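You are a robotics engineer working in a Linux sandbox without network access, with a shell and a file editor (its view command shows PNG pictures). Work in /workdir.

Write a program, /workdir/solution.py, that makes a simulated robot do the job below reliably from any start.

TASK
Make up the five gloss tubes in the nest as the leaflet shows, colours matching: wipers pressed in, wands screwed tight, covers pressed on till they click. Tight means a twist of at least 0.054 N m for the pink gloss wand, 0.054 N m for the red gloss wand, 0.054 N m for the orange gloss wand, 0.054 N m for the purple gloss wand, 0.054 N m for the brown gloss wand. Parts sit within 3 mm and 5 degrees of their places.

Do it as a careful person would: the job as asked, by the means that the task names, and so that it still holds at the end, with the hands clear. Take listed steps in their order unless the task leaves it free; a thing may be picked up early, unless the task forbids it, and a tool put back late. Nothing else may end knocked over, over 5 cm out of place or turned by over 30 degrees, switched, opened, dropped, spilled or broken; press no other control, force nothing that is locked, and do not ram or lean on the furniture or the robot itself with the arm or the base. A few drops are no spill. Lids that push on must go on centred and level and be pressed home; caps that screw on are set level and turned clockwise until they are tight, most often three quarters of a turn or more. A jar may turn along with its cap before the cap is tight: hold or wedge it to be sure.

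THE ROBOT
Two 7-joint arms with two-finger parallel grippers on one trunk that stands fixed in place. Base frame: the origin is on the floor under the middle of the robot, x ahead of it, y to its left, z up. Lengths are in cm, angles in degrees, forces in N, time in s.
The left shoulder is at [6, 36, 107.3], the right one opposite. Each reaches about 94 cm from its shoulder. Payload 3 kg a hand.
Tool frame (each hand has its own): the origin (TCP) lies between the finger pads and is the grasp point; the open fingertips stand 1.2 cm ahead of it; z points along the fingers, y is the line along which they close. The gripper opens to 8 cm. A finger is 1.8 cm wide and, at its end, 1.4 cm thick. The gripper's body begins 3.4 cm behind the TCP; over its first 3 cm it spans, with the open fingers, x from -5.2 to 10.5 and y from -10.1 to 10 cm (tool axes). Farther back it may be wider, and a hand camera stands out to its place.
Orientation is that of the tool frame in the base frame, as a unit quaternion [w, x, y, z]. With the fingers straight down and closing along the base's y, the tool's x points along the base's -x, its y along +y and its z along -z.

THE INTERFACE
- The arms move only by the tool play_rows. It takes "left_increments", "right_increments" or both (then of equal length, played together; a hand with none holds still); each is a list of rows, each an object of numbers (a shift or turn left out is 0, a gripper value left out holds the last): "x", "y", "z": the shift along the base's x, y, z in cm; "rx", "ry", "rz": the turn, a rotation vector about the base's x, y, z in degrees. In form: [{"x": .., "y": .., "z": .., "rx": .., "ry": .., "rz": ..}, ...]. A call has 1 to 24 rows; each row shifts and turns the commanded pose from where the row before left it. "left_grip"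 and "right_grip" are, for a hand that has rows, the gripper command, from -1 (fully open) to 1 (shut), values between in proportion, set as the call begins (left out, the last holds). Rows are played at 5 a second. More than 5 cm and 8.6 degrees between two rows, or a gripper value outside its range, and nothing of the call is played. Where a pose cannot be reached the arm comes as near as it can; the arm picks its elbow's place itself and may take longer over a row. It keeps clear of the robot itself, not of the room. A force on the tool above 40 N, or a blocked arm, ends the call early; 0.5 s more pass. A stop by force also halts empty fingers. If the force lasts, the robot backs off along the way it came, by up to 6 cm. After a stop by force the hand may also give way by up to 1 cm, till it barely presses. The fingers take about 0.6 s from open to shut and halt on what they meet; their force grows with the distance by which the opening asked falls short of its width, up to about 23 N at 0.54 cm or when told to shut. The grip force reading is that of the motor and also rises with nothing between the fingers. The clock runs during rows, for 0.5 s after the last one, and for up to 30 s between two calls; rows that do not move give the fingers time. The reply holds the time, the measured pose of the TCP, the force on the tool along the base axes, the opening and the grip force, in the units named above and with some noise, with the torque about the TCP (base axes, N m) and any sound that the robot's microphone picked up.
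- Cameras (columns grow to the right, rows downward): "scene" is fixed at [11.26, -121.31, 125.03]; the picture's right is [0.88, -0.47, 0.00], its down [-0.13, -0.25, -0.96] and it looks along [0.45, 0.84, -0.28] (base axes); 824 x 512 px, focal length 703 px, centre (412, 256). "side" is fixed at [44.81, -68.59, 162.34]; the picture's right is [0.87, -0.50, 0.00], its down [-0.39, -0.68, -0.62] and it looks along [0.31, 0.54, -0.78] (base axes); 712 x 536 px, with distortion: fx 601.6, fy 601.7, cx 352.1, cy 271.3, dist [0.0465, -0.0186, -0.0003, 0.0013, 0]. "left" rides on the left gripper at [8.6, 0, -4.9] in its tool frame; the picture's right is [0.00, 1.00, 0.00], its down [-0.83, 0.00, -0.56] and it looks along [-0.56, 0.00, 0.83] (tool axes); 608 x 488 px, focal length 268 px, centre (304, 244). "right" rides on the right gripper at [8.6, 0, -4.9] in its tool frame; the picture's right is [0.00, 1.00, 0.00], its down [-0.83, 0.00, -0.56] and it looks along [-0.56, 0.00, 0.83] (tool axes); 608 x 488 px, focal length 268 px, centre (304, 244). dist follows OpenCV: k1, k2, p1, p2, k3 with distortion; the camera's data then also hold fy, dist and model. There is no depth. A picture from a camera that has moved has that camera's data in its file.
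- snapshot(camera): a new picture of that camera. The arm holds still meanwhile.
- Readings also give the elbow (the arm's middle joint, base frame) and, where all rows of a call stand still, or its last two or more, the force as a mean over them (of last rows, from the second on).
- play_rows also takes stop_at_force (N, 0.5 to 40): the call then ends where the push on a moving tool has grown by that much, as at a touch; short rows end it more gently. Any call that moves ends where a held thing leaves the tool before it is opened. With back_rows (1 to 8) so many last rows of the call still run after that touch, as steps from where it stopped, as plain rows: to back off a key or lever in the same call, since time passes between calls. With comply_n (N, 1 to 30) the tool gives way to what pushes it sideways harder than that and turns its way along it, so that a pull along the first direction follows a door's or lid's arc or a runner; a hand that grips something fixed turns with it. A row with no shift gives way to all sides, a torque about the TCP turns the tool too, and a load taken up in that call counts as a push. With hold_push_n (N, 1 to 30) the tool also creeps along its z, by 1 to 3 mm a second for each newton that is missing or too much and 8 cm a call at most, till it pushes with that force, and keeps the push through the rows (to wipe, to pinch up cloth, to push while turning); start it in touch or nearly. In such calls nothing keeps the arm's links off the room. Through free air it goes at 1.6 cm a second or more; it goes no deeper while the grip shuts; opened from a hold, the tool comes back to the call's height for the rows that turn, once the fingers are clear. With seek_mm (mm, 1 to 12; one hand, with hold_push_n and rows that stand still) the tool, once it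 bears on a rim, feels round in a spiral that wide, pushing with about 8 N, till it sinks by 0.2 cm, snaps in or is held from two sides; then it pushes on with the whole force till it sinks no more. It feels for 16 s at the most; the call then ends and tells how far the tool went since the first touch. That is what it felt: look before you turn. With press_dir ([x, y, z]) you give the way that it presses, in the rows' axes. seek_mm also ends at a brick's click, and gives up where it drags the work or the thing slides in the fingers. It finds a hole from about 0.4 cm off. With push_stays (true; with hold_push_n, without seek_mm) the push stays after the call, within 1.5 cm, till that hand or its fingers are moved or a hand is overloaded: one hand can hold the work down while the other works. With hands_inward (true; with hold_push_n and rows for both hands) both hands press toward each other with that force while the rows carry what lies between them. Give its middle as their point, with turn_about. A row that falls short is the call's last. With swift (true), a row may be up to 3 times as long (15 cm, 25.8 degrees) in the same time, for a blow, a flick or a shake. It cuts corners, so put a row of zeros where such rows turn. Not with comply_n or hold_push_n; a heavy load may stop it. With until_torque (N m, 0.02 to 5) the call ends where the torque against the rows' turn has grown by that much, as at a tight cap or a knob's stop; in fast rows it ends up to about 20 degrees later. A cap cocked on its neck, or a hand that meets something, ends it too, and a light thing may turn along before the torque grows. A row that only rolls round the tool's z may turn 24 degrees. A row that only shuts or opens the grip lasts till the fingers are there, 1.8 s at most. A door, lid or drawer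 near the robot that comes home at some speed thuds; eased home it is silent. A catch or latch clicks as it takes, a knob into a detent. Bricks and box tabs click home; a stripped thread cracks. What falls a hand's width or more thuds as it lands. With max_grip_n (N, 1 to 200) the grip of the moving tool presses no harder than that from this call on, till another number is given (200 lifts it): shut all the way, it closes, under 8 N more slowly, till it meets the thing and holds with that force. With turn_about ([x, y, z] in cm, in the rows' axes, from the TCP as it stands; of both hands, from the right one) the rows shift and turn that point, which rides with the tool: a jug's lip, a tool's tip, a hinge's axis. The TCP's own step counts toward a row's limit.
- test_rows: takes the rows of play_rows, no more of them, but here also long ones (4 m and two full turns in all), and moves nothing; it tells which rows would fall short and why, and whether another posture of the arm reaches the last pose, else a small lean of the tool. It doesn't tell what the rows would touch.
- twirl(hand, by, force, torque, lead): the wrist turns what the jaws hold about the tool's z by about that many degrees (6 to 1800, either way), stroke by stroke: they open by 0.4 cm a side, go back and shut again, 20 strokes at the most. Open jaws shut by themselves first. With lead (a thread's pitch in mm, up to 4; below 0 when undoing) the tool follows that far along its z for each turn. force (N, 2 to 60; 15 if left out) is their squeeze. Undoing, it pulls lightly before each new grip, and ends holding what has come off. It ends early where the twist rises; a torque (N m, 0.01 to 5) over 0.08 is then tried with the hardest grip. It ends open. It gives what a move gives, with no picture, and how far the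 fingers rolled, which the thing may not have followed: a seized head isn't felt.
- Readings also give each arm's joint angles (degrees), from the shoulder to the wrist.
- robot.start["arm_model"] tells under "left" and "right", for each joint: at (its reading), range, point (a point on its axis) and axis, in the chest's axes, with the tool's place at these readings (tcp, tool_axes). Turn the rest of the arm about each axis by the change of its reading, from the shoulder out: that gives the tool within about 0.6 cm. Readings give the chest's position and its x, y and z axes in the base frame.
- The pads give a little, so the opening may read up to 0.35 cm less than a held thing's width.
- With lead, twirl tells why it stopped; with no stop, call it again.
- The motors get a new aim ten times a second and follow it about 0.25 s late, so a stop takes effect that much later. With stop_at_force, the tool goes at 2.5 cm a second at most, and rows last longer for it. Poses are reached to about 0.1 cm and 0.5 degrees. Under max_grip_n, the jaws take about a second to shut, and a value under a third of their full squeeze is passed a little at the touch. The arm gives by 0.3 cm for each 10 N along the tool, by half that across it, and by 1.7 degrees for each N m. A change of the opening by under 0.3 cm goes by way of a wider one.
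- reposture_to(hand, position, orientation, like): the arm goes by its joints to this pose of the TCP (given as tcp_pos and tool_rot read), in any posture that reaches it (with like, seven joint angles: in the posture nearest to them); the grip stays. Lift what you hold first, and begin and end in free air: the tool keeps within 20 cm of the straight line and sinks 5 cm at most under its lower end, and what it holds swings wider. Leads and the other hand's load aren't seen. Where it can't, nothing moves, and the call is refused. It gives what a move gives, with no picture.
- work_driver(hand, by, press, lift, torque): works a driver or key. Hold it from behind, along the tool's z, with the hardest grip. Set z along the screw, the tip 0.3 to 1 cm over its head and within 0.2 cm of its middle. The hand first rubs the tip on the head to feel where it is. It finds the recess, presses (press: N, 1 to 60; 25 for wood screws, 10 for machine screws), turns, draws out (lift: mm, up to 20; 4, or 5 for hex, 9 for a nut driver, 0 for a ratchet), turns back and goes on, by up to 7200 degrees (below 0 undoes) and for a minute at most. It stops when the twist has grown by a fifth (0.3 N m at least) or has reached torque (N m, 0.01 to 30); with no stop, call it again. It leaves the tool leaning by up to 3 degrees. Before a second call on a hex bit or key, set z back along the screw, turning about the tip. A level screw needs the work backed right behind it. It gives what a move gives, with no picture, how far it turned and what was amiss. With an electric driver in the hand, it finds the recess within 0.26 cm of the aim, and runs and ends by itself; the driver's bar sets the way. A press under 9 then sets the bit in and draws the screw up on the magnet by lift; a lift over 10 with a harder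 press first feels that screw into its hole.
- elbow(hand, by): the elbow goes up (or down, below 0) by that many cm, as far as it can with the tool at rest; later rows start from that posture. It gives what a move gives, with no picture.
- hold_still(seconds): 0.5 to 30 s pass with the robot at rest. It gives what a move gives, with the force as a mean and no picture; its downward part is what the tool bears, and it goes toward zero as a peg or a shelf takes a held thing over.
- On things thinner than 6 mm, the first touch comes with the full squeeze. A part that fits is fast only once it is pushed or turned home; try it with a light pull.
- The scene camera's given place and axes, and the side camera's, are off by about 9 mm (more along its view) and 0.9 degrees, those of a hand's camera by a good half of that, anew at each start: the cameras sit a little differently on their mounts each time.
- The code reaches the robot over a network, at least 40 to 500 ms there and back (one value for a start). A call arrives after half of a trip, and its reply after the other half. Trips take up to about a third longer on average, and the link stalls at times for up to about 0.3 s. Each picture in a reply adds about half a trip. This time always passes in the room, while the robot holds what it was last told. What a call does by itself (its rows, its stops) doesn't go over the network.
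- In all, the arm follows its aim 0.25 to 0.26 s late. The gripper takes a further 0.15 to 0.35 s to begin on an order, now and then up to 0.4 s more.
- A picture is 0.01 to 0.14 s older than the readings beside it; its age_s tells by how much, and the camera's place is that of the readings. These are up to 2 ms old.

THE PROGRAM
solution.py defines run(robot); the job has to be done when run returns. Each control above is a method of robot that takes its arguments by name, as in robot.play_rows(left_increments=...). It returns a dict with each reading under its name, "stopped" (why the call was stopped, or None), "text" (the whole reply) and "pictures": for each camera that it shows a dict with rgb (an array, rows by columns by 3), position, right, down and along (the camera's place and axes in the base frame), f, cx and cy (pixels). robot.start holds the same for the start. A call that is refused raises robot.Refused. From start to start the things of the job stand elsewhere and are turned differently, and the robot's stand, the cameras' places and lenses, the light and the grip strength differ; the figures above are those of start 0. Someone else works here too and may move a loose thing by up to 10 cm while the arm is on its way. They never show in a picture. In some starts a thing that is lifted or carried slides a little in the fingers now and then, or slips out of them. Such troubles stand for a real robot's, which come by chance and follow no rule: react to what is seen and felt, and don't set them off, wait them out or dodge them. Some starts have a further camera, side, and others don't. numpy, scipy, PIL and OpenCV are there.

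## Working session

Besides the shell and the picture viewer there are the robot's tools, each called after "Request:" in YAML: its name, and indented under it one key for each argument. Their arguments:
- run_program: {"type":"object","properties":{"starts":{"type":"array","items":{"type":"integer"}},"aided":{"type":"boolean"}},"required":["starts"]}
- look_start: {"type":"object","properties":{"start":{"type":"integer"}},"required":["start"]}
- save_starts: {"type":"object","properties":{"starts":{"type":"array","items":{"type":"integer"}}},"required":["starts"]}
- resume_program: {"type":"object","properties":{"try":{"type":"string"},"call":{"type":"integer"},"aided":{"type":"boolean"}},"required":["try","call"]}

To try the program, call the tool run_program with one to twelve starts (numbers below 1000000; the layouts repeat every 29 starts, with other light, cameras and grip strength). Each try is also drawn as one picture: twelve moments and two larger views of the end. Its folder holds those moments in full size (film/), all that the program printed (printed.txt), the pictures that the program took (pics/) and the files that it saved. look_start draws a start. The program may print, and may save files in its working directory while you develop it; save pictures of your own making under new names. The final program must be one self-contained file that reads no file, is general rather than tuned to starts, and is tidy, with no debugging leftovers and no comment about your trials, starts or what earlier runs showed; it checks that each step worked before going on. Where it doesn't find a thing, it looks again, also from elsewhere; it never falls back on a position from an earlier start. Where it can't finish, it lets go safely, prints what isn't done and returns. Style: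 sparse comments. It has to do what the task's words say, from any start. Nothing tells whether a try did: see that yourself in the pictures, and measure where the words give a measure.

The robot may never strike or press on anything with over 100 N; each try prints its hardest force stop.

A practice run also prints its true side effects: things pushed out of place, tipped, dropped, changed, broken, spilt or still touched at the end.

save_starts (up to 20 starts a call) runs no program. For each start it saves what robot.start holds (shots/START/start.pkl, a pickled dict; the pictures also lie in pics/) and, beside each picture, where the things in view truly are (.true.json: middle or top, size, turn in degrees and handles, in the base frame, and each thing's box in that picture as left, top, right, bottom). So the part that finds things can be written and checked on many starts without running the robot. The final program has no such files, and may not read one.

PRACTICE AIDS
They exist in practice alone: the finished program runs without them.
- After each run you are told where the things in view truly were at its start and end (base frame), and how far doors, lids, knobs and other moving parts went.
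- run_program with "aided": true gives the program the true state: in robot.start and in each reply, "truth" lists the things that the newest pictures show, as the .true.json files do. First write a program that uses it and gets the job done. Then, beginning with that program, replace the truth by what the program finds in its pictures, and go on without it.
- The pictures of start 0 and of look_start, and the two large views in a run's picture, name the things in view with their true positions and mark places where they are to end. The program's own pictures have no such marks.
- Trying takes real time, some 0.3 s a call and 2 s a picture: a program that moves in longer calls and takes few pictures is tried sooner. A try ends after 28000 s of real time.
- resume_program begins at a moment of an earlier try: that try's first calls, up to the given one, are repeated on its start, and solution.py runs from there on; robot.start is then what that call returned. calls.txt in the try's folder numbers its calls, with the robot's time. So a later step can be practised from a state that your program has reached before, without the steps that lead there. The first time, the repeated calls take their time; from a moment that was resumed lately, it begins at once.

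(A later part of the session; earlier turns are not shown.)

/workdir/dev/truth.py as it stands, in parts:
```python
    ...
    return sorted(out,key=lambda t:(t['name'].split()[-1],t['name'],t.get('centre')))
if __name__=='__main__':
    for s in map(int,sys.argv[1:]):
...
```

View /workdir/view/side12.png

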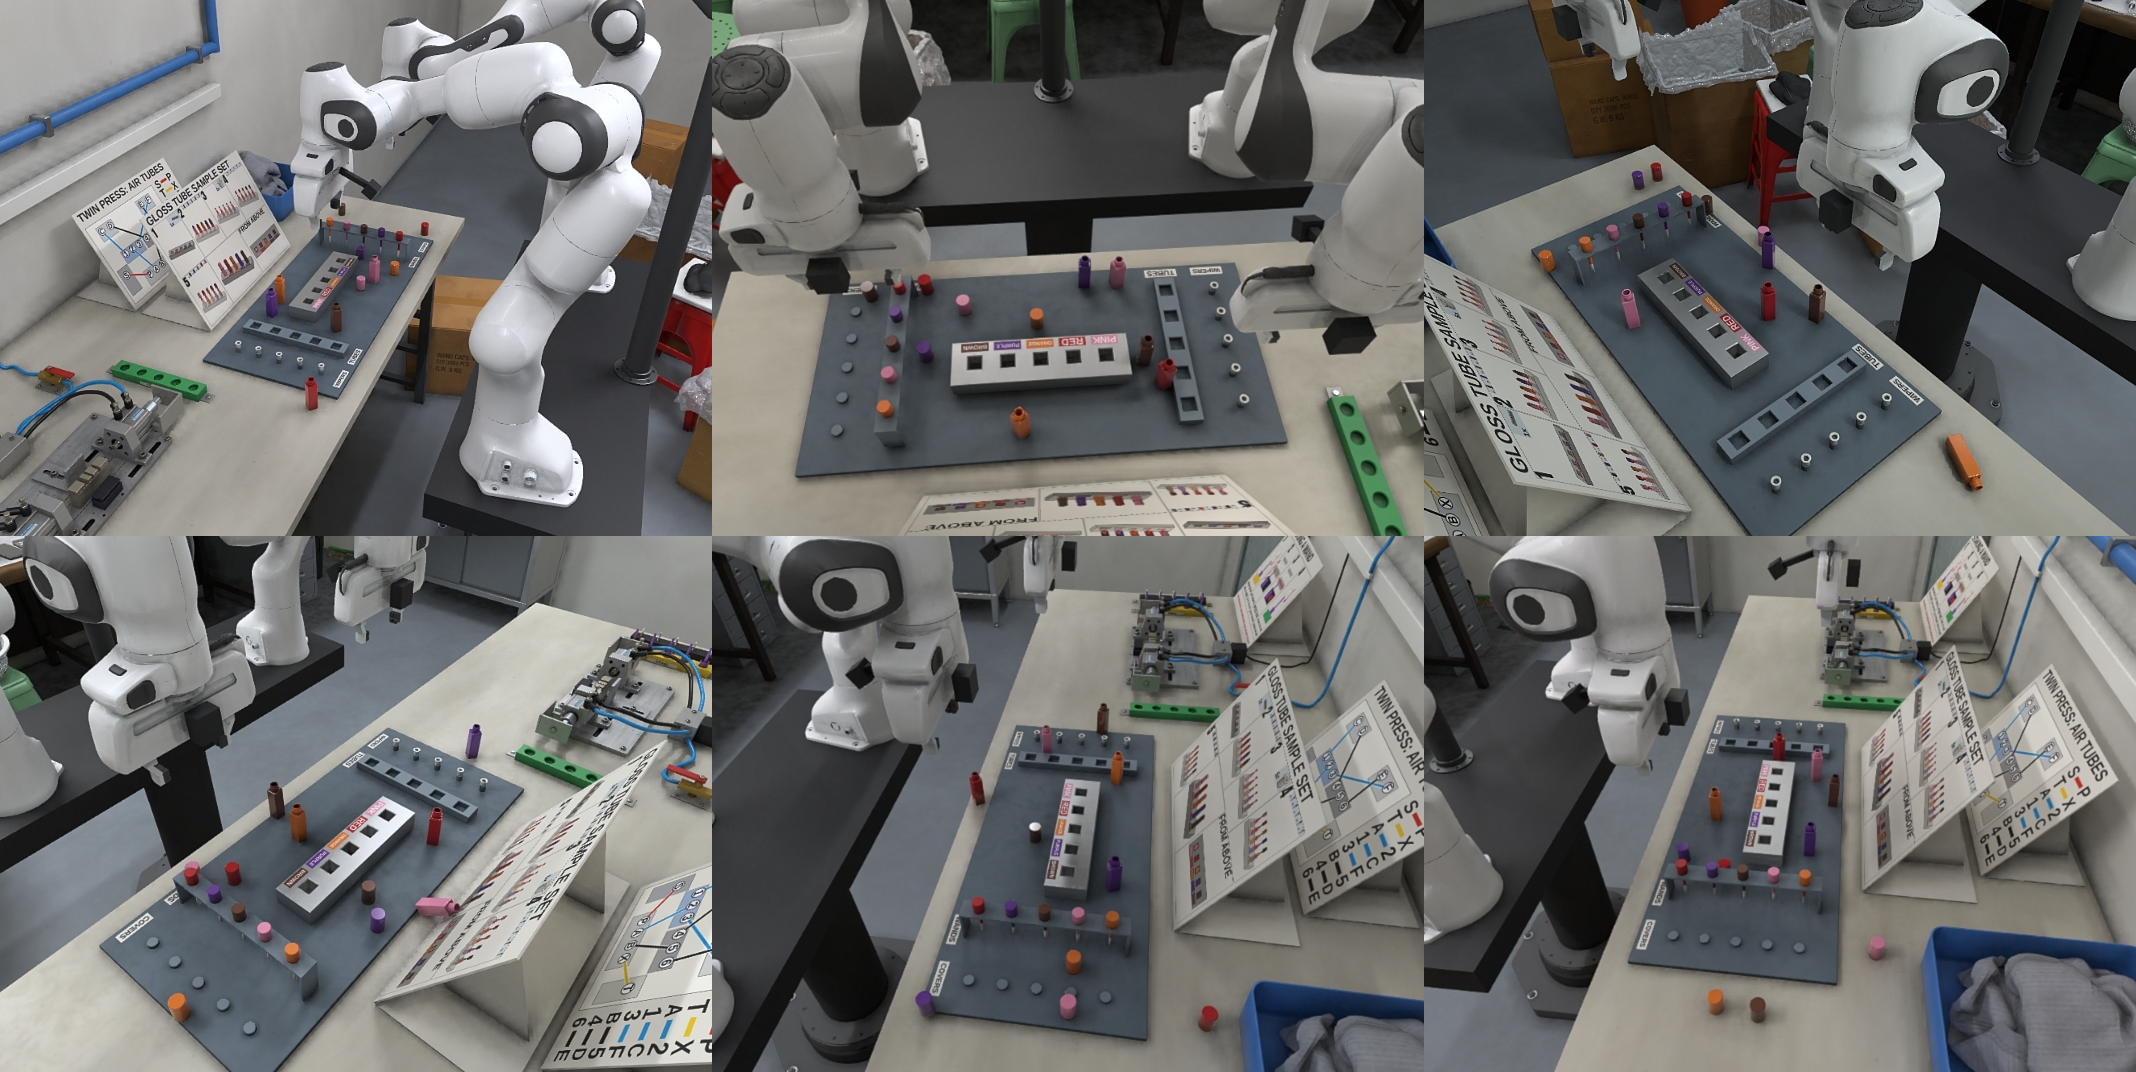

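View /workdir/view/side18.png

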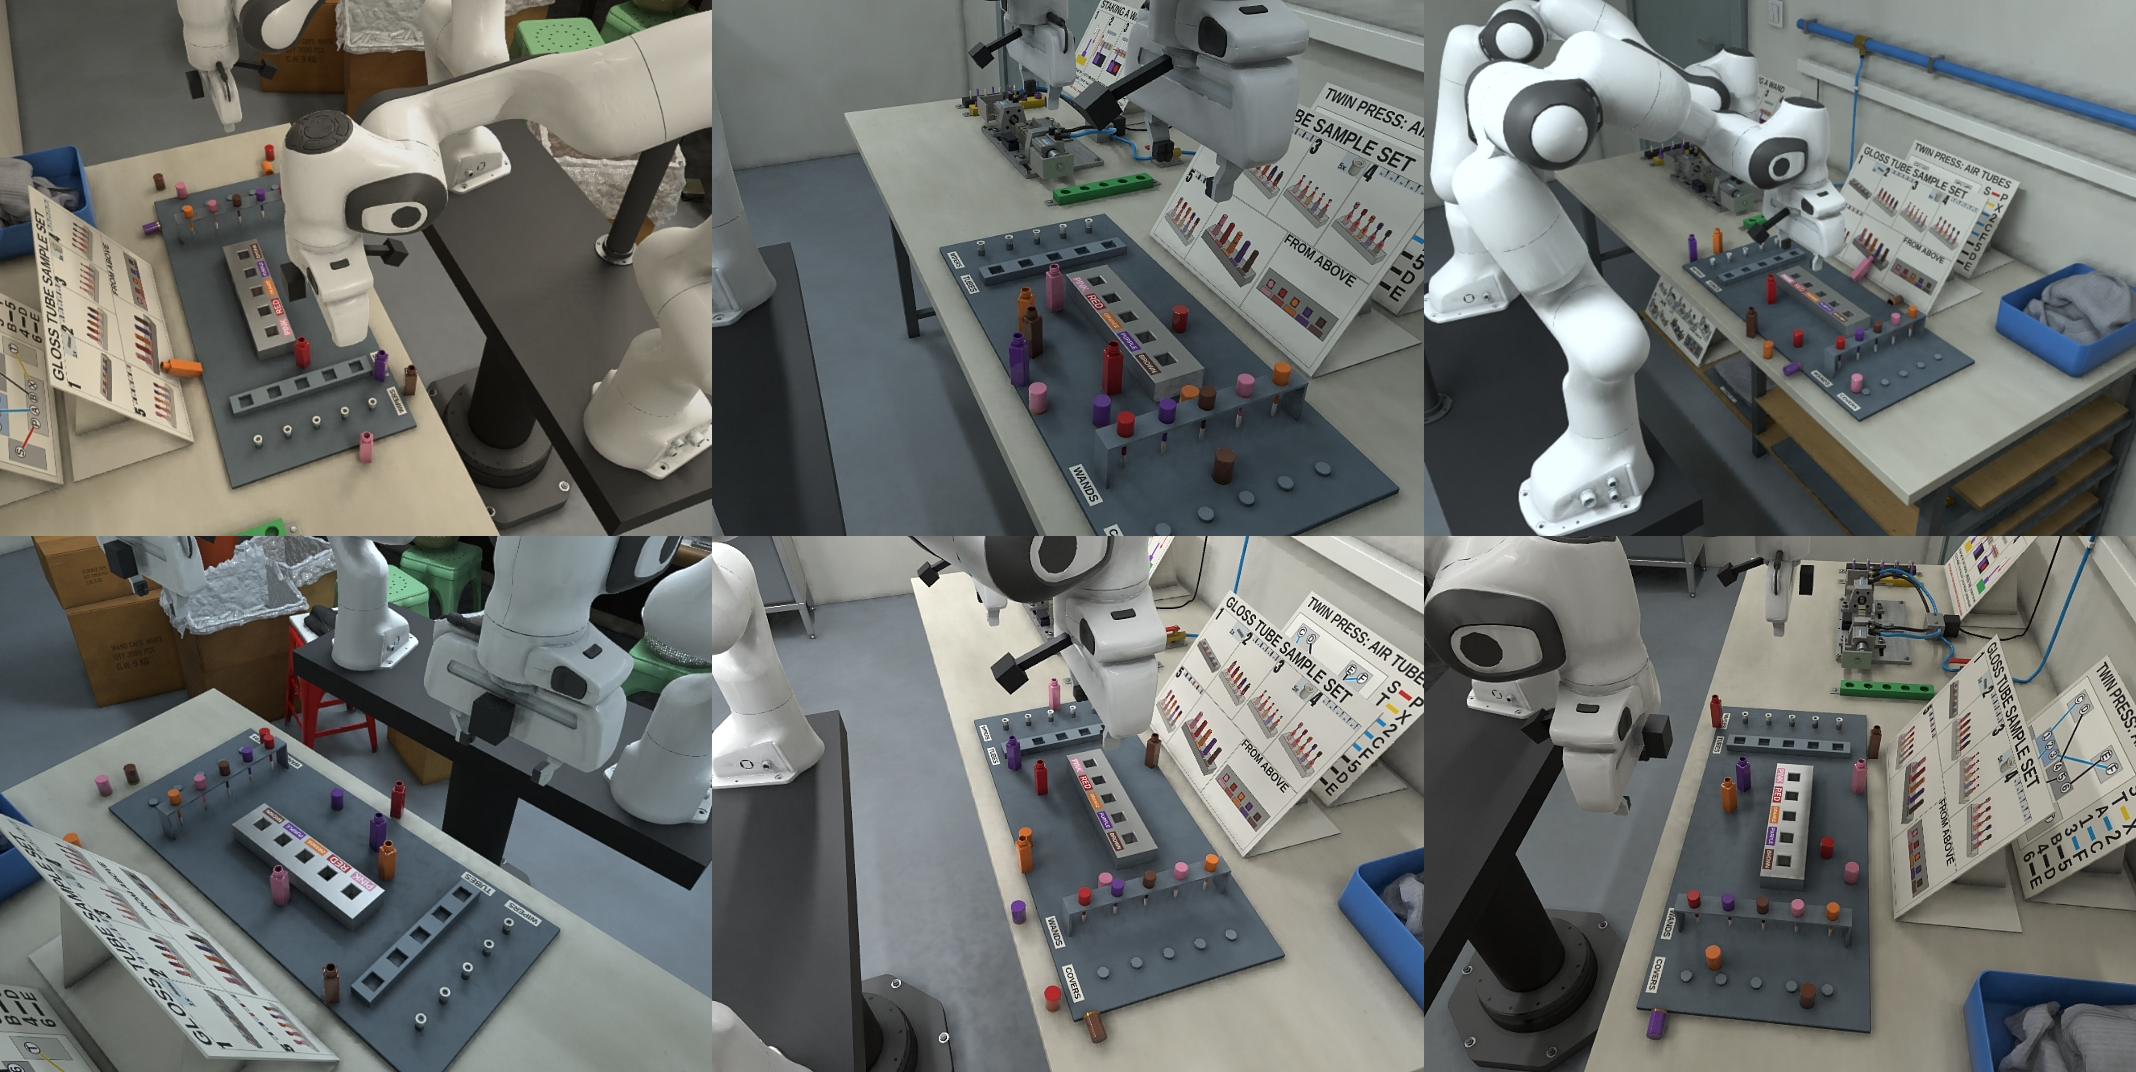

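View /workdir/view/side24.png

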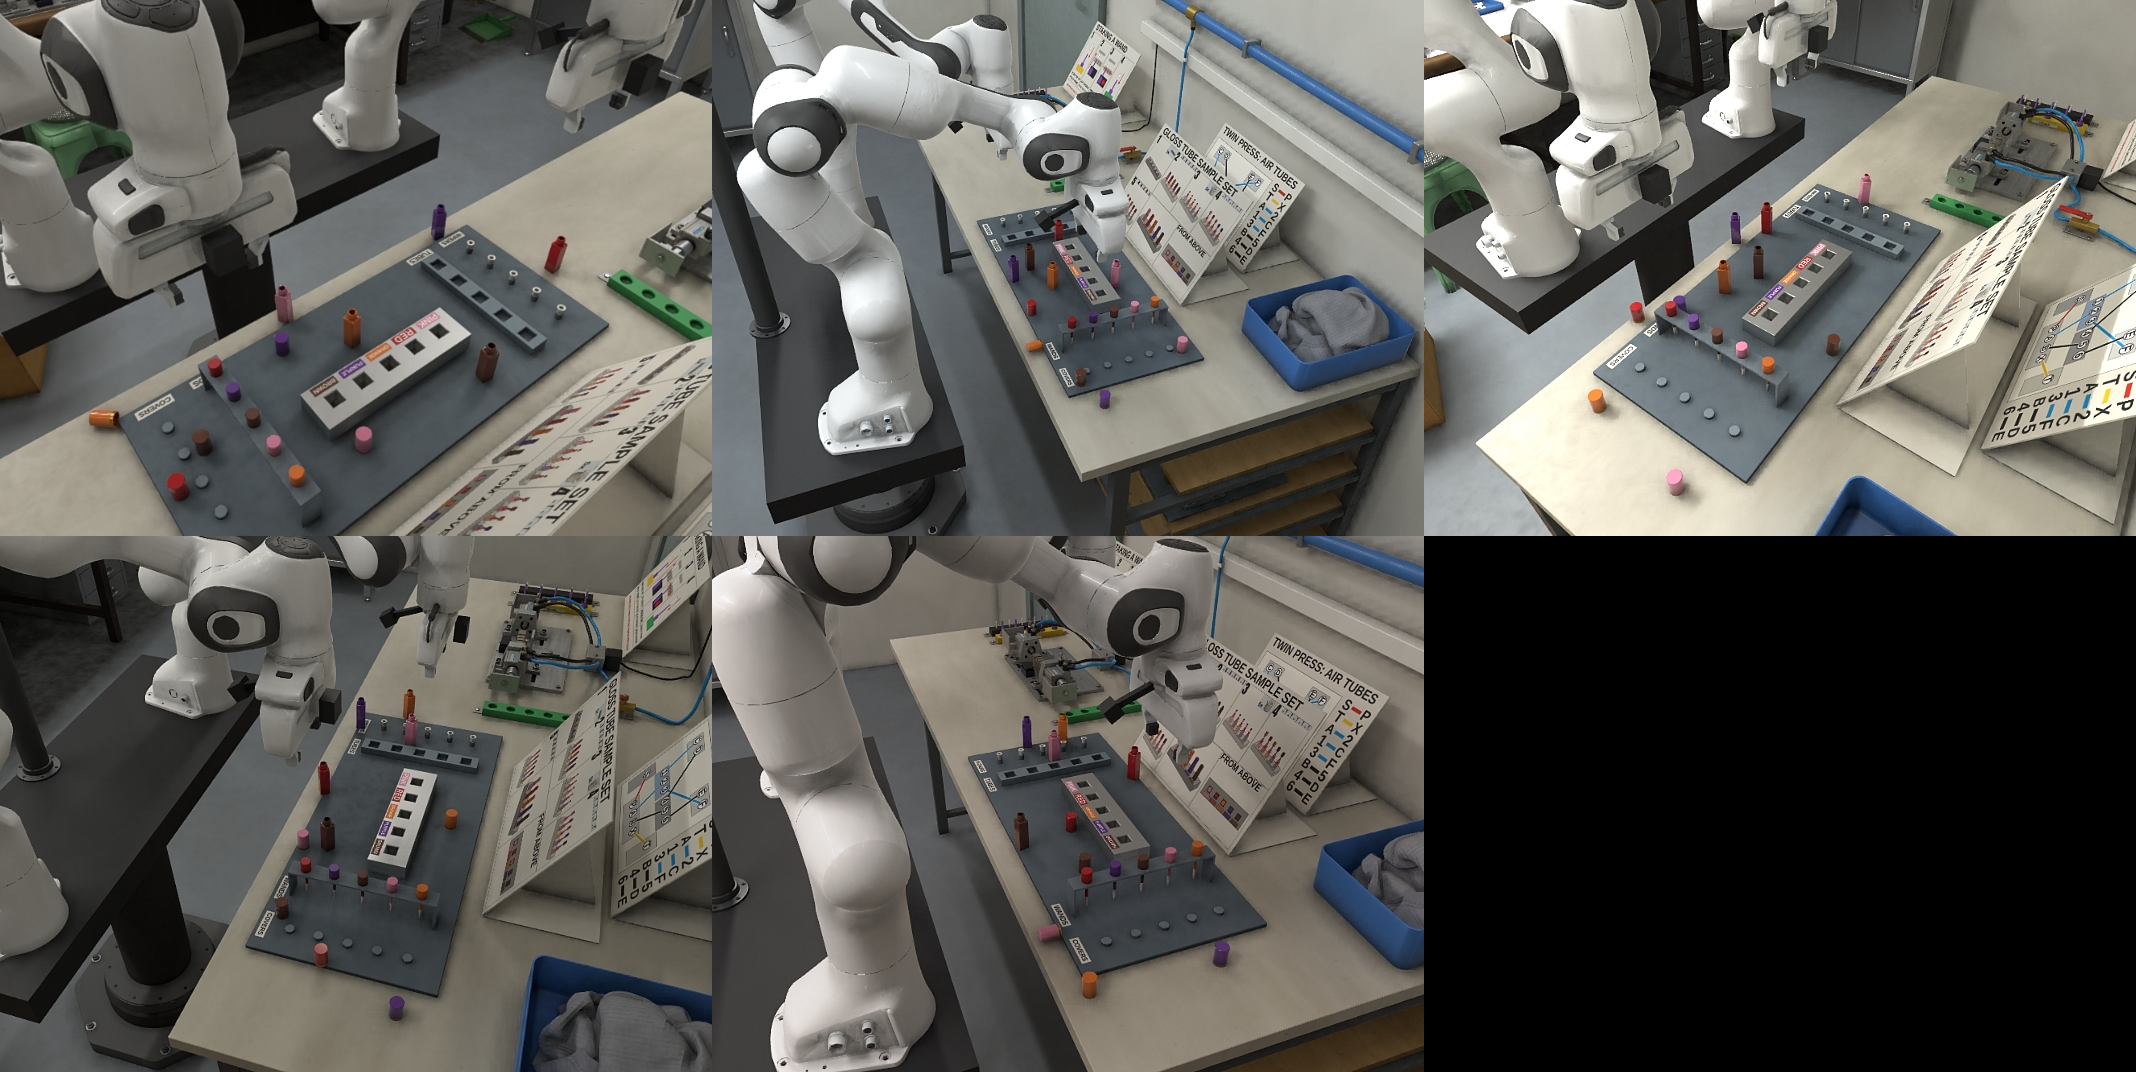

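```bash
cd /workdir; cat > dev/base.py <<'E'
import math, time, pickle
import numpy as np, cv2
from scipy.spatial.transform import Rotation as Rot
DOWN=np.array([[-1.,0,0],[0,1,0],[0,0,-1]])
def rv(v): return Rot.from_rotvec(v,degrees=True).as_matrix()
def down(yaw=0,pitch=0): return rv([0,0,yaw])@rv([0,-pitch,0])@DOWN
class X:
    def __init__(s,robot):
        s.r=robot; s.last=robot.start; s.log=[]
    def pose(s,h):
        q=s.last[h+'_tool_rot']
        return np.array(s.last[h+'_tcp_pos'],float),Rot.from_quat([q[1],q[2],q[3],q[0]]).as_matrix()
    def take(s,r):
        s.last={**s.last,**r}; return r
    def rows(s,h,rows,grip=None,**k):
        k[h+'_increments']=rows
        if grip is not None: k[h+'_grip']=grip
        return s.take(s.r.play_rows(**k))
    def move(s,h,p=None,R=None,step=4.,turn=8.,still=0,**k):
        p0,R0=s.pose(h)
        p=p0 if p is None else np.array(p,float); R=R0 if R is None else R
        d=p-p0; w=Rot.from_matrix(R@R0.T).as_rotvec(degrees=True)
        n=max(1,math.ceil(np.linalg.norm(d)/step),math.ceil(np.linalg.norm(w)/turn))
        row=dict(zip(('x','y','z','rx','ry','rz'),map(float,np.r_[d,w]/n)))
        rows=[row]*n+[{'x':0.}]*still
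        while rows:
            r=s.rows(h,rows[:24],**k); rows=rows[24:]
            if r['stopped']: print('STOP',r['stopped']); break
        return r
    def go(s,h,p,R,**k):
        s.move(h,p,R,**k); return s.move(h,p,R)
    def snap(s,c,tag=''):
        r=s.take(s.r.snapshot(camera=c))
        pic=dict(r['pictures'][c]); pic['cam']=c; pic['tag']=tag
        pic['poses']={h:s.pose(h) for h in('left','right')}
        pic['open']={h:s.last[h+'_opening'] for h in('left','right')}
        pic['truth']=r.get('truth')
        s.log.append(pic); return pic
    def st(s,h,tag=''):
        r=s.last
        extra=[l for l in r['text'].split('\n') if not l.startswith(('left_','right_','chest','time'))]
        print(tag,'t',r['time'],r[h+'_tcp_pos'],'F',r[h+'_force'],'T',r[h+'_torque'],'op',r[h+'_opening'],r[h+'_grasp_force'],extra)
    def save(s): pickle.dump(s.log,open('log.pkl','wb'))
E
cat dev/base.py > solution.py; cat >> solution.py <<'E'
def run(robot):
    x=X(robot)
    print([a for a in dir(robot) if not a.startswith('_')])
    print(robot.start.get('truth'))
    r=x.move('left',[45,35,110],down()); print(r['text']); print(list(r.keys()),list(r['pictures'].keys()))
    r=x.move('right',[84,-7,106],down(0,5)); print(r['text'])
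    x.snap('right'); print(x.last['text'])
    x.move('right',[70,-7,104],down(90,0))
    x.move('right',[70,-7,104],down(180,0)); x.snap('right')
    x.move('right',[78,-7,96],down(180,-75)); x.snap('right'); x.st('right')
    x.move('right',[85,-1,95],down(180,-75)); x.snap('right'); x.st('right')
    x.move('right',[85,-14,95],down(180,-75)); x.snap('right'); x.st('right')
    x.move('right',[70,-7,104],down(180,0))
    x.move('right',[70,-7,100],down(90,0))
    x.move('right',[72,-7,90],down(0,0)); x.snap('right')
    x.move('right',[70,-32,90],down(0,0)); x.snap('right')
    x.move('right',[70,-32,90],down(90,0)); x.snap('right')
    x.move('right',[50,-40,108],down(0,0))
    x.move('left',[70.5,18.5,100],down(0,0))
    x.move('left',[70.5,18.5,85],down(0,0)); x.snap('left')
    x.move('left',[64,2.5,86],down(0,0)); x.snap('left')
    x.save()
E
```

```text
(no output)
```

Request:
run_program:
  starts: [0]
  aided: true

```text
start 0: the program ran to its end; ended at 55 s after 26 calls; force stops 0; side effects: none; picture: runs/003_start0/film.png
truly, at the start (base frame, cm): pink gloss tube middle [64.0, 2.5, 79.6], turned 45.0 degrees; red gloss tube middle [58.9, 27.1, 78.7], turned 9.0 degrees; orange gloss tube middle [52.2, -19.1, 78.7], turned -18.0 degrees; purple gloss tube middle [55.9, -3.7, 79.6], turned -119.0 degrees; brown gloss tube middle [58.2, -12.0, 79.6], turned 124.0 degrees; wiper middle [60.5, 18.5, 77.7], turned 90.0 degrees; pink gloss wand middle [75.5, -32.5, 80.2], turned 90.0 degrees; pink cover middle [90.2, -42.2, 76.1], turned -86.0 degrees; wiper middle [65.5, 18.5, 77.7], turned 90.0 degrees; red gloss wand middle [60.5, -32.5, 80.2], turned 90.0 degrees; red cover middle [83.2, -10.9, 77.6], turned -103.0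 degrees; wiper middle [70.5, 18.5, 77.7], turned 90.0 degrees; orange gloss wand middle [80.5, -32.5, 80.2], turned 90.0 degrees; orange cover middle [65.4, -36.3, 77.6], turned -59.0 degrees; wiper middle [75.5, 18.5, 77.7], turned 90.0 degrees; purple gloss wand middle [65.5, -32.5, 80.2], turned 90.0 degrees
truly, at the end (base frame, cm): pink gloss tube middle [64.0, 2.5, 79.6], turned 45.0 degrees; red gloss tube middle [58.9, 27.1, 78.7], turned 9.0 degrees; orange gloss tube middle [52.2, -19.1, 78.7], turned -18.0 degrees; purple gloss tube middle [55.9, -3.7, 79.6], turned -119.0 degrees; brown gloss tube middle [58.2, -12.0, 79.6], turned 124.0 degrees; wiper middle [60.5, 18.5, 77.7], turned 90.0 degrees; pink gloss wand middle [75.5, -32.5, 80.2], turned 90.0 degrees; pink cover middle [90.2, -42.2, 76.1], turned -86.0 degrees; wiper middle [65.5, 18.5, 77.7], turned 90.0 degrees; red gloss wand middle [60.5, -32.5, 80.2], turned 90.0 degrees; red cover middle [83.2, -10.9, 77.6], turned -103.0 degrees; wiper middle [70.5, 18.5, 77.7], turned 90.0 degrees; orange gloss wand middle [80.5, -32.5, 80.2], turned 90.0 degrees; orange cover middle [65.4, -36.3, 77.6], turned -59.0 degrees; wiper middle [75.5, 18.5, 77.7], turned 90.0 degrees; purple gloss wand middle [65.5, -32.5, 80.2], turned 90.0 degrees
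90.0, 'tilt': 0, 'foot_top_z': [77.1, 78.2]}, {'name': 'purple gloss wand', 'centre': [65.5, -32.5, 80.2], 'size': [1.8, 1.8, 7.6], 'yaw': 90.0, 'tilt': 0, 'foot_top_z': [76.4, 84.0]}]
time: 2.0
left_tcp_pos: [44.82, 35.02, 109.9]
left_tool_rot: [0.001, 0.0, 1.0, -0.002]
left_force: [0.1, -0.1, 0.5]
left_torque: [0.03, -0.01, 0.0]
left_opening: 8.01
left_grasp_force: 0.1
left_joint angles: [9.1, -29.8, -6.9, 143.8, -3.6, 65.7, 4.5]
left_elbow: [-2.33, 38.12, 138.84]
right_tcp_pos: [45.67, -30.11, 108.5]
right_tool_rot: [0.0, 0.0, 1.0, 0.0]
right_force: [0.0, 0.2, -0.6]
right_torque: [-0.02, 0.01, -0.01]
right_opening: 7.97
right_grasp_force: 0.1
right_joint angles: [3.3, -26.5, 4.7, 143.3, 2.4, 63.1, 6.4]
right_elbow: [-0.69, -35.95, 139.26]
left joints allow a turn about the tool's z of: [270.0, -170.0]
chest position: [-0.0, 0.0, 107.31]
chest axes: [[1.0, 0.0, 0.0], [0.0, 1.0, 0.0001], [0.0, -0.0001, 1.0]]
['stopped', 'text', 'time', 'left_tcp_pos', 'left_tool_rot', 'left_force', 'left_torque', 'left_opening', 'left_grasp_force', 'left_joint angles', 'left_elbow', 'right_tcp_pos', 'right_tool_rot', 'right_force', 'right_torque', 'right_opening', 'right_grasp_force', 'right_joint angles', 'right_elbow', "left joints allow a turn about the tool's z of", 'chest position', 'chest axes', 'truth', 'pictures'] []
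time: 5.6
left_tcp_pos: [44.91, 35.04, 109.9]
left_tool_rot: [0.0, -0.001, 1.0, 0.0]
left_force: [0.3, 0.1, 0.2]
left_torque: [-0.01, -0.05, -0.03]
left_opening: 8.01
left_grasp_force: 0.0
left_joint angles: [9.0, -29.5, -6.8, 143.6, -3.7, 65.8, 4.7]
left_elbow: [-2.5, 38.12, 138.58]
right_tcp_pos: [81.12, -8.7, 106.13]
right_tool_rot: [0.044, 0.0, 0.999, 0.002]
right_force: [-0.1, -0.4, 0.7]
right_torque: [0.05, -0.04, 0.01]
right_opening: 7.97
right_grasp_force: 0.1
right_joint angles: [18.1, 59.9, 7.8, 27.8, -8.4, 87.9, 21.7]
right_elbow: [35.57, -25.21, 116.16]
right hand out of reach, approached as far as the arm can: row 12 (row 12: the arm is stretched; short by 3.3 cm and 0.0 degrees)
right joints allow a turn about the tool's z of: [100.0, -230.0]
chest position: [-0.02, 0.0, 107.31]
chest axes: [[1.0, 0.0, 0.0002], [0.0, 1.0, 0.0001], [-0.0002, -0.0001, 1.0]]
taken
 t 16.9 [77.97, -6.97, 96.0] F [0.2, -0.4, -0.6] T [0.02, -0.06, 0.0] op 7.97 0.1 ['taken']
 t 19.2 [84.98, -0.96, 95.01] F [0.0, 0.2, -0.4] T [-0.01, 0.04, -0.01] op 7.97 0.1 ['taken']
 t 22.6 [85.06, -14.03, 95.03] F [-0.8, -0.8, 0.4] T [0.04, -0.01, 0.03] op 7.97 0.0 ['taken']
```

```bash
cd /workdir; ls -R runs/003_start0; cat runs/003_start0/calls.txt | cut -c1-200| head -40; python3 - <<'E'
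import pickle, numpy as np, cv2
L=pickle.load(open('runs/003_start0/log.pkl','rb'))
im=np.hstack([cv2.resize(L[i]['rgb'],None,fx=1.7,fy=1.7,interpolation=cv2.INTER_CUBIC) for i in (3,4)])
cv2.imwrite('view/a.png',im[...,::-1])
E
```

```text
runs/003_start0:
calls.txt
film
film.png
log.pkl
pics
printed.txt
solution.py

runs/003_start0/film:
00_0s.png
01_6s.png
02_13s.png
03_13s.png
04_19s.png
05_27s.png
06_34s.png
07_41s.png
08_49s.png
09_49s.png
10_54s.png
11_55s.png

runs/003_start0/pics:
000_left.json
000_left.png
000_right.json
000_right.png
000_scene.json
000_scene.png
000_side.json
000_side.png
004_right.json
004_right.png
008_right.json
008_right.png
010_right.json
010_right.png
013_right.json
013_right.png
015_right.json
015_right.png
021_right.json
021_right.png
023_right.json
023_right.png
026_right.json
026_right.png
031_left.json
031_left.png
034_left.json
034_left.png
1 2.0 s play_rows
2 5.6 s play_rows
3 6.2 s snapshot
4 9.8 s play_rows
5 13.2 s play_rows
6 13.7 s snapshot
7 16.9 s play_rows
8 17.4 s snapshot
9 19.2 s play_rows
10 19.7 s snapshot
11 22.6 s play_rows
12 23.1 s snapshot
13 27.1 s play_rows
14 30.6 s play_rows
15 34.0 s play_rows
16 34.6 s snapshot
17 37.2 s play_rows
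18 37.8 s snapshot
19 41.3 s play_rows
20 41.9 s snapshot
21 45.5 s play_rows
22 49.0 s play_rows
23 51.5 s play_rows
24 52.0 s snapshot
25 54.2 s play_rows
26 54.7 s snapshot
```

View /workdir/view/a.png

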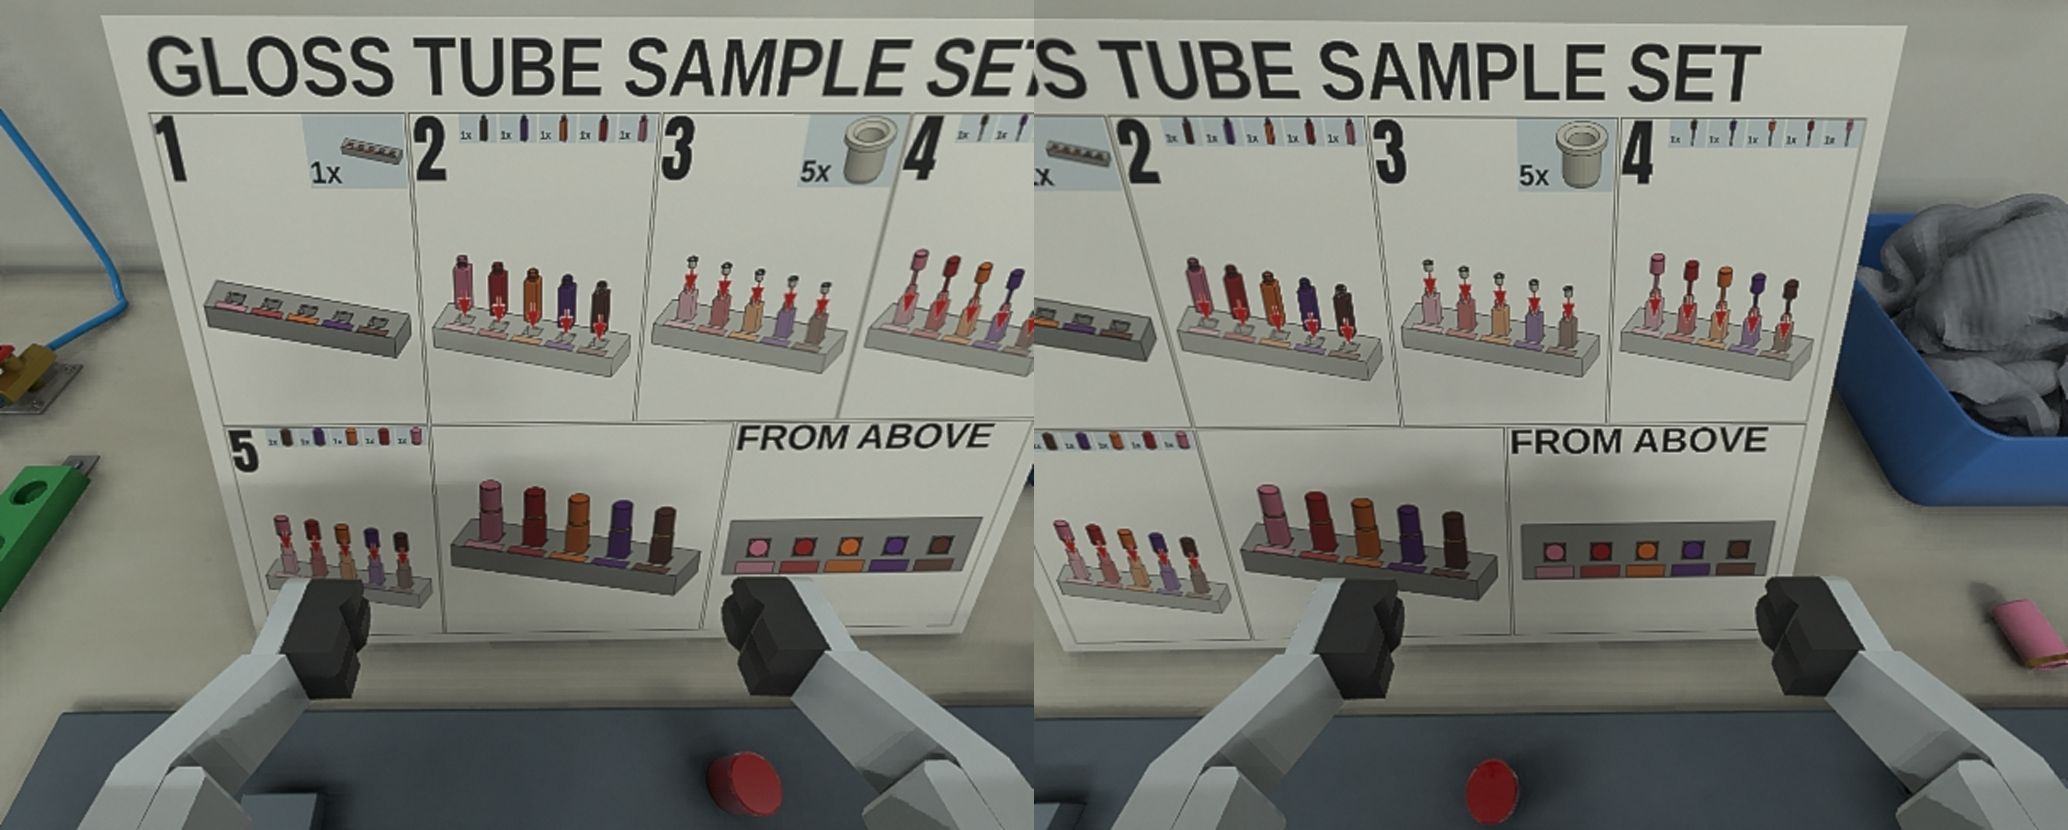

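```bash
cd /workdir; cat > dev/mont.py <<'E'
import pickle, numpy as np, cv2, sys
def mont(ims,cols=2,s=1.6,out='/workdir/view/a.png',labels=None):
    ims=[cv2.resize(np.ascontiguousarray(i),None,fx=s,fy=s,interpolation=cv2.INTER_CUBIC) for i in ims]
    if labels:
        for i,l in zip(ims,labels): cv2.putText(i,str(l),(4,16),0,0.55,(255,255,0),1,cv2.LINE_AA)
    H=max(i.shape[0] for i in ims); W=max(i.shape[1] for i in ims)
    ims=[np.pad(i,((0,H-i.shape[0]),(0,W-i.shape[1]),(0,0))) for i in ims]
    cols=min(cols,len(ims))
    while len(ims)%cols: ims.append(np.zeros_like(ims[0]))
    im=np.vstack([np.hstack(ims[i:i+cols]) for i in range(0,len(ims),cols)])
    cv2.imwrite(out,im[...,::-1])
if __name__=='__main__':
    L=pickle.load(open(sys.argv[1]+'/log.pkl','rb'))
    idx=[int(i) for i in sys.argv[4:]] or range(len(L))
    mont([L[i]['rgb'] for i in idx],int(sys.argv[2]),float(sys.argv[3]),labels=[f"{i} {L[i].get('tag','')}" for i in idx])
E
python3 dev/mont.py runs/003_start0 2 1.6 5 7 8 9
```

```text
(no output)
```

View /workdir/view/a.png

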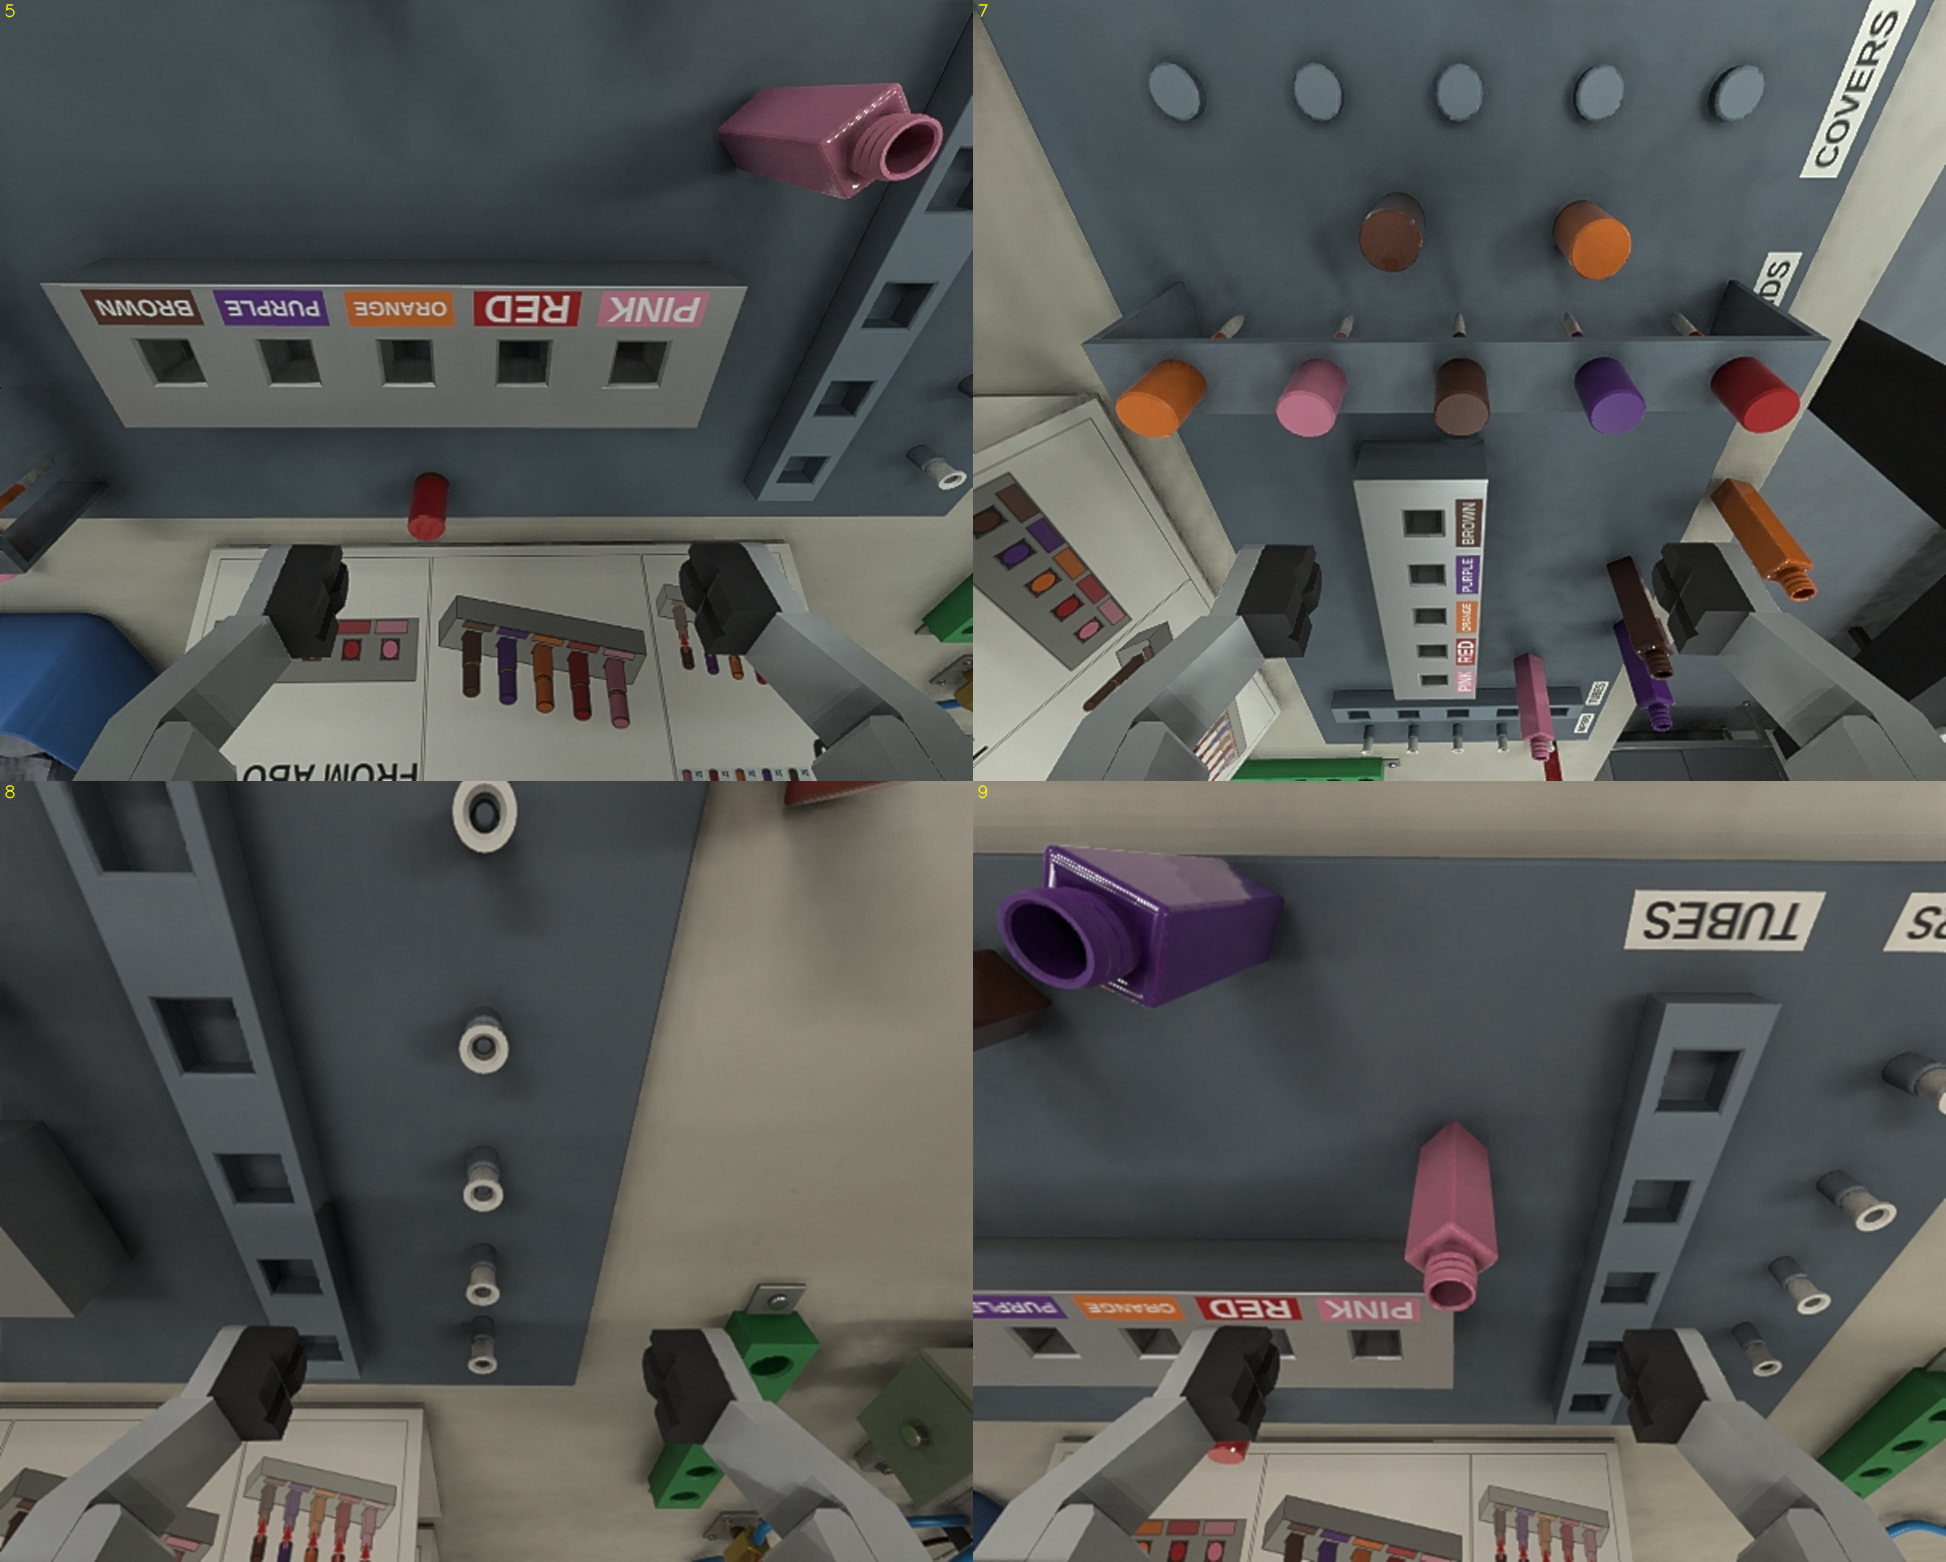

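```bash
cd /workdir; cat dev/base.py > solution.py; cat >> solution.py <<'E'
def run(robot):
    x=X(robot)
    x.go('left',[52,12,112],down(0))
    x.move('right',[52,-35,108],down(90))
    x.go('right',[52,-14,122],down(90,56))
    x.snap('right','L yaw0')
    x.go('left',[52,12,112],down(-90))
    x.snap('right','L yaw-90')
    x.go('left',[52,12,112],down(0))
    x.go('left',[52,12,112],down(85))
    x.rows('left',[{'x':0}]*5,grip=0.5); x.st('left')
    x.snap('right','L yaw85')
    x.go('left',[52,0,112],down(0))
    x.snap('right','L yaw0 near')
    x.snap('left','grip .5')
    x.rows('left',[{'x':0}]*5,grip=1); x.st('left')
    x.snap('left','grip 1')
    x.go('left',[52,12,116],down(-90))
    x.go('left',[52,-6,116],down(-90,90))
    x.snap('right','tips')
    x.rows('left',[{'x':0}]*5,grip=0.5); x.st('left')
    x.snap('right','tips')
    x.go('left',[52,12,116],down(-90),grip=-1)
    x.go('left',[45,35,110],down(0))
    x.move('right',[55,-20,108],down(90))
    for p,yaw,pitch in [([70,-7,100],90,0),([70,-25,97],90,0),([70,-7,90],90,0),([68,-7,90],180,0),([70,-7,92],90,-20),([72,-7,90],0,0),([70,-7,100],0,0),([70,-28,97],0,0),([70,-35,92],-60,0),([70,-15,95],-50,0),([75,-40,100],0,0)]:
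        x.go('right',p,down(yaw,pitch)); x.snap('right'); x.st('right')
    x.move('right',[45,-40,108],down(0,0))
    for p,yaw,pitch in [([70,-7,100],-90,0),([70,12,97],-90,0),([70,-7,90],-90,0),([68,-7,90],-180,0),([70,-7,92],-90,-20),([72,-7,90],0,0),([70,-7,100],0,0),([70,14,97],0,0),([70,20,90],60,0),([70,5,95],50,0),([72,30,100],0,0)]:
        x.go('left',p,down(yaw,pitch)); x.snap('left'); x.st('left')
    x.save()
E
```

```text
(no output)
```

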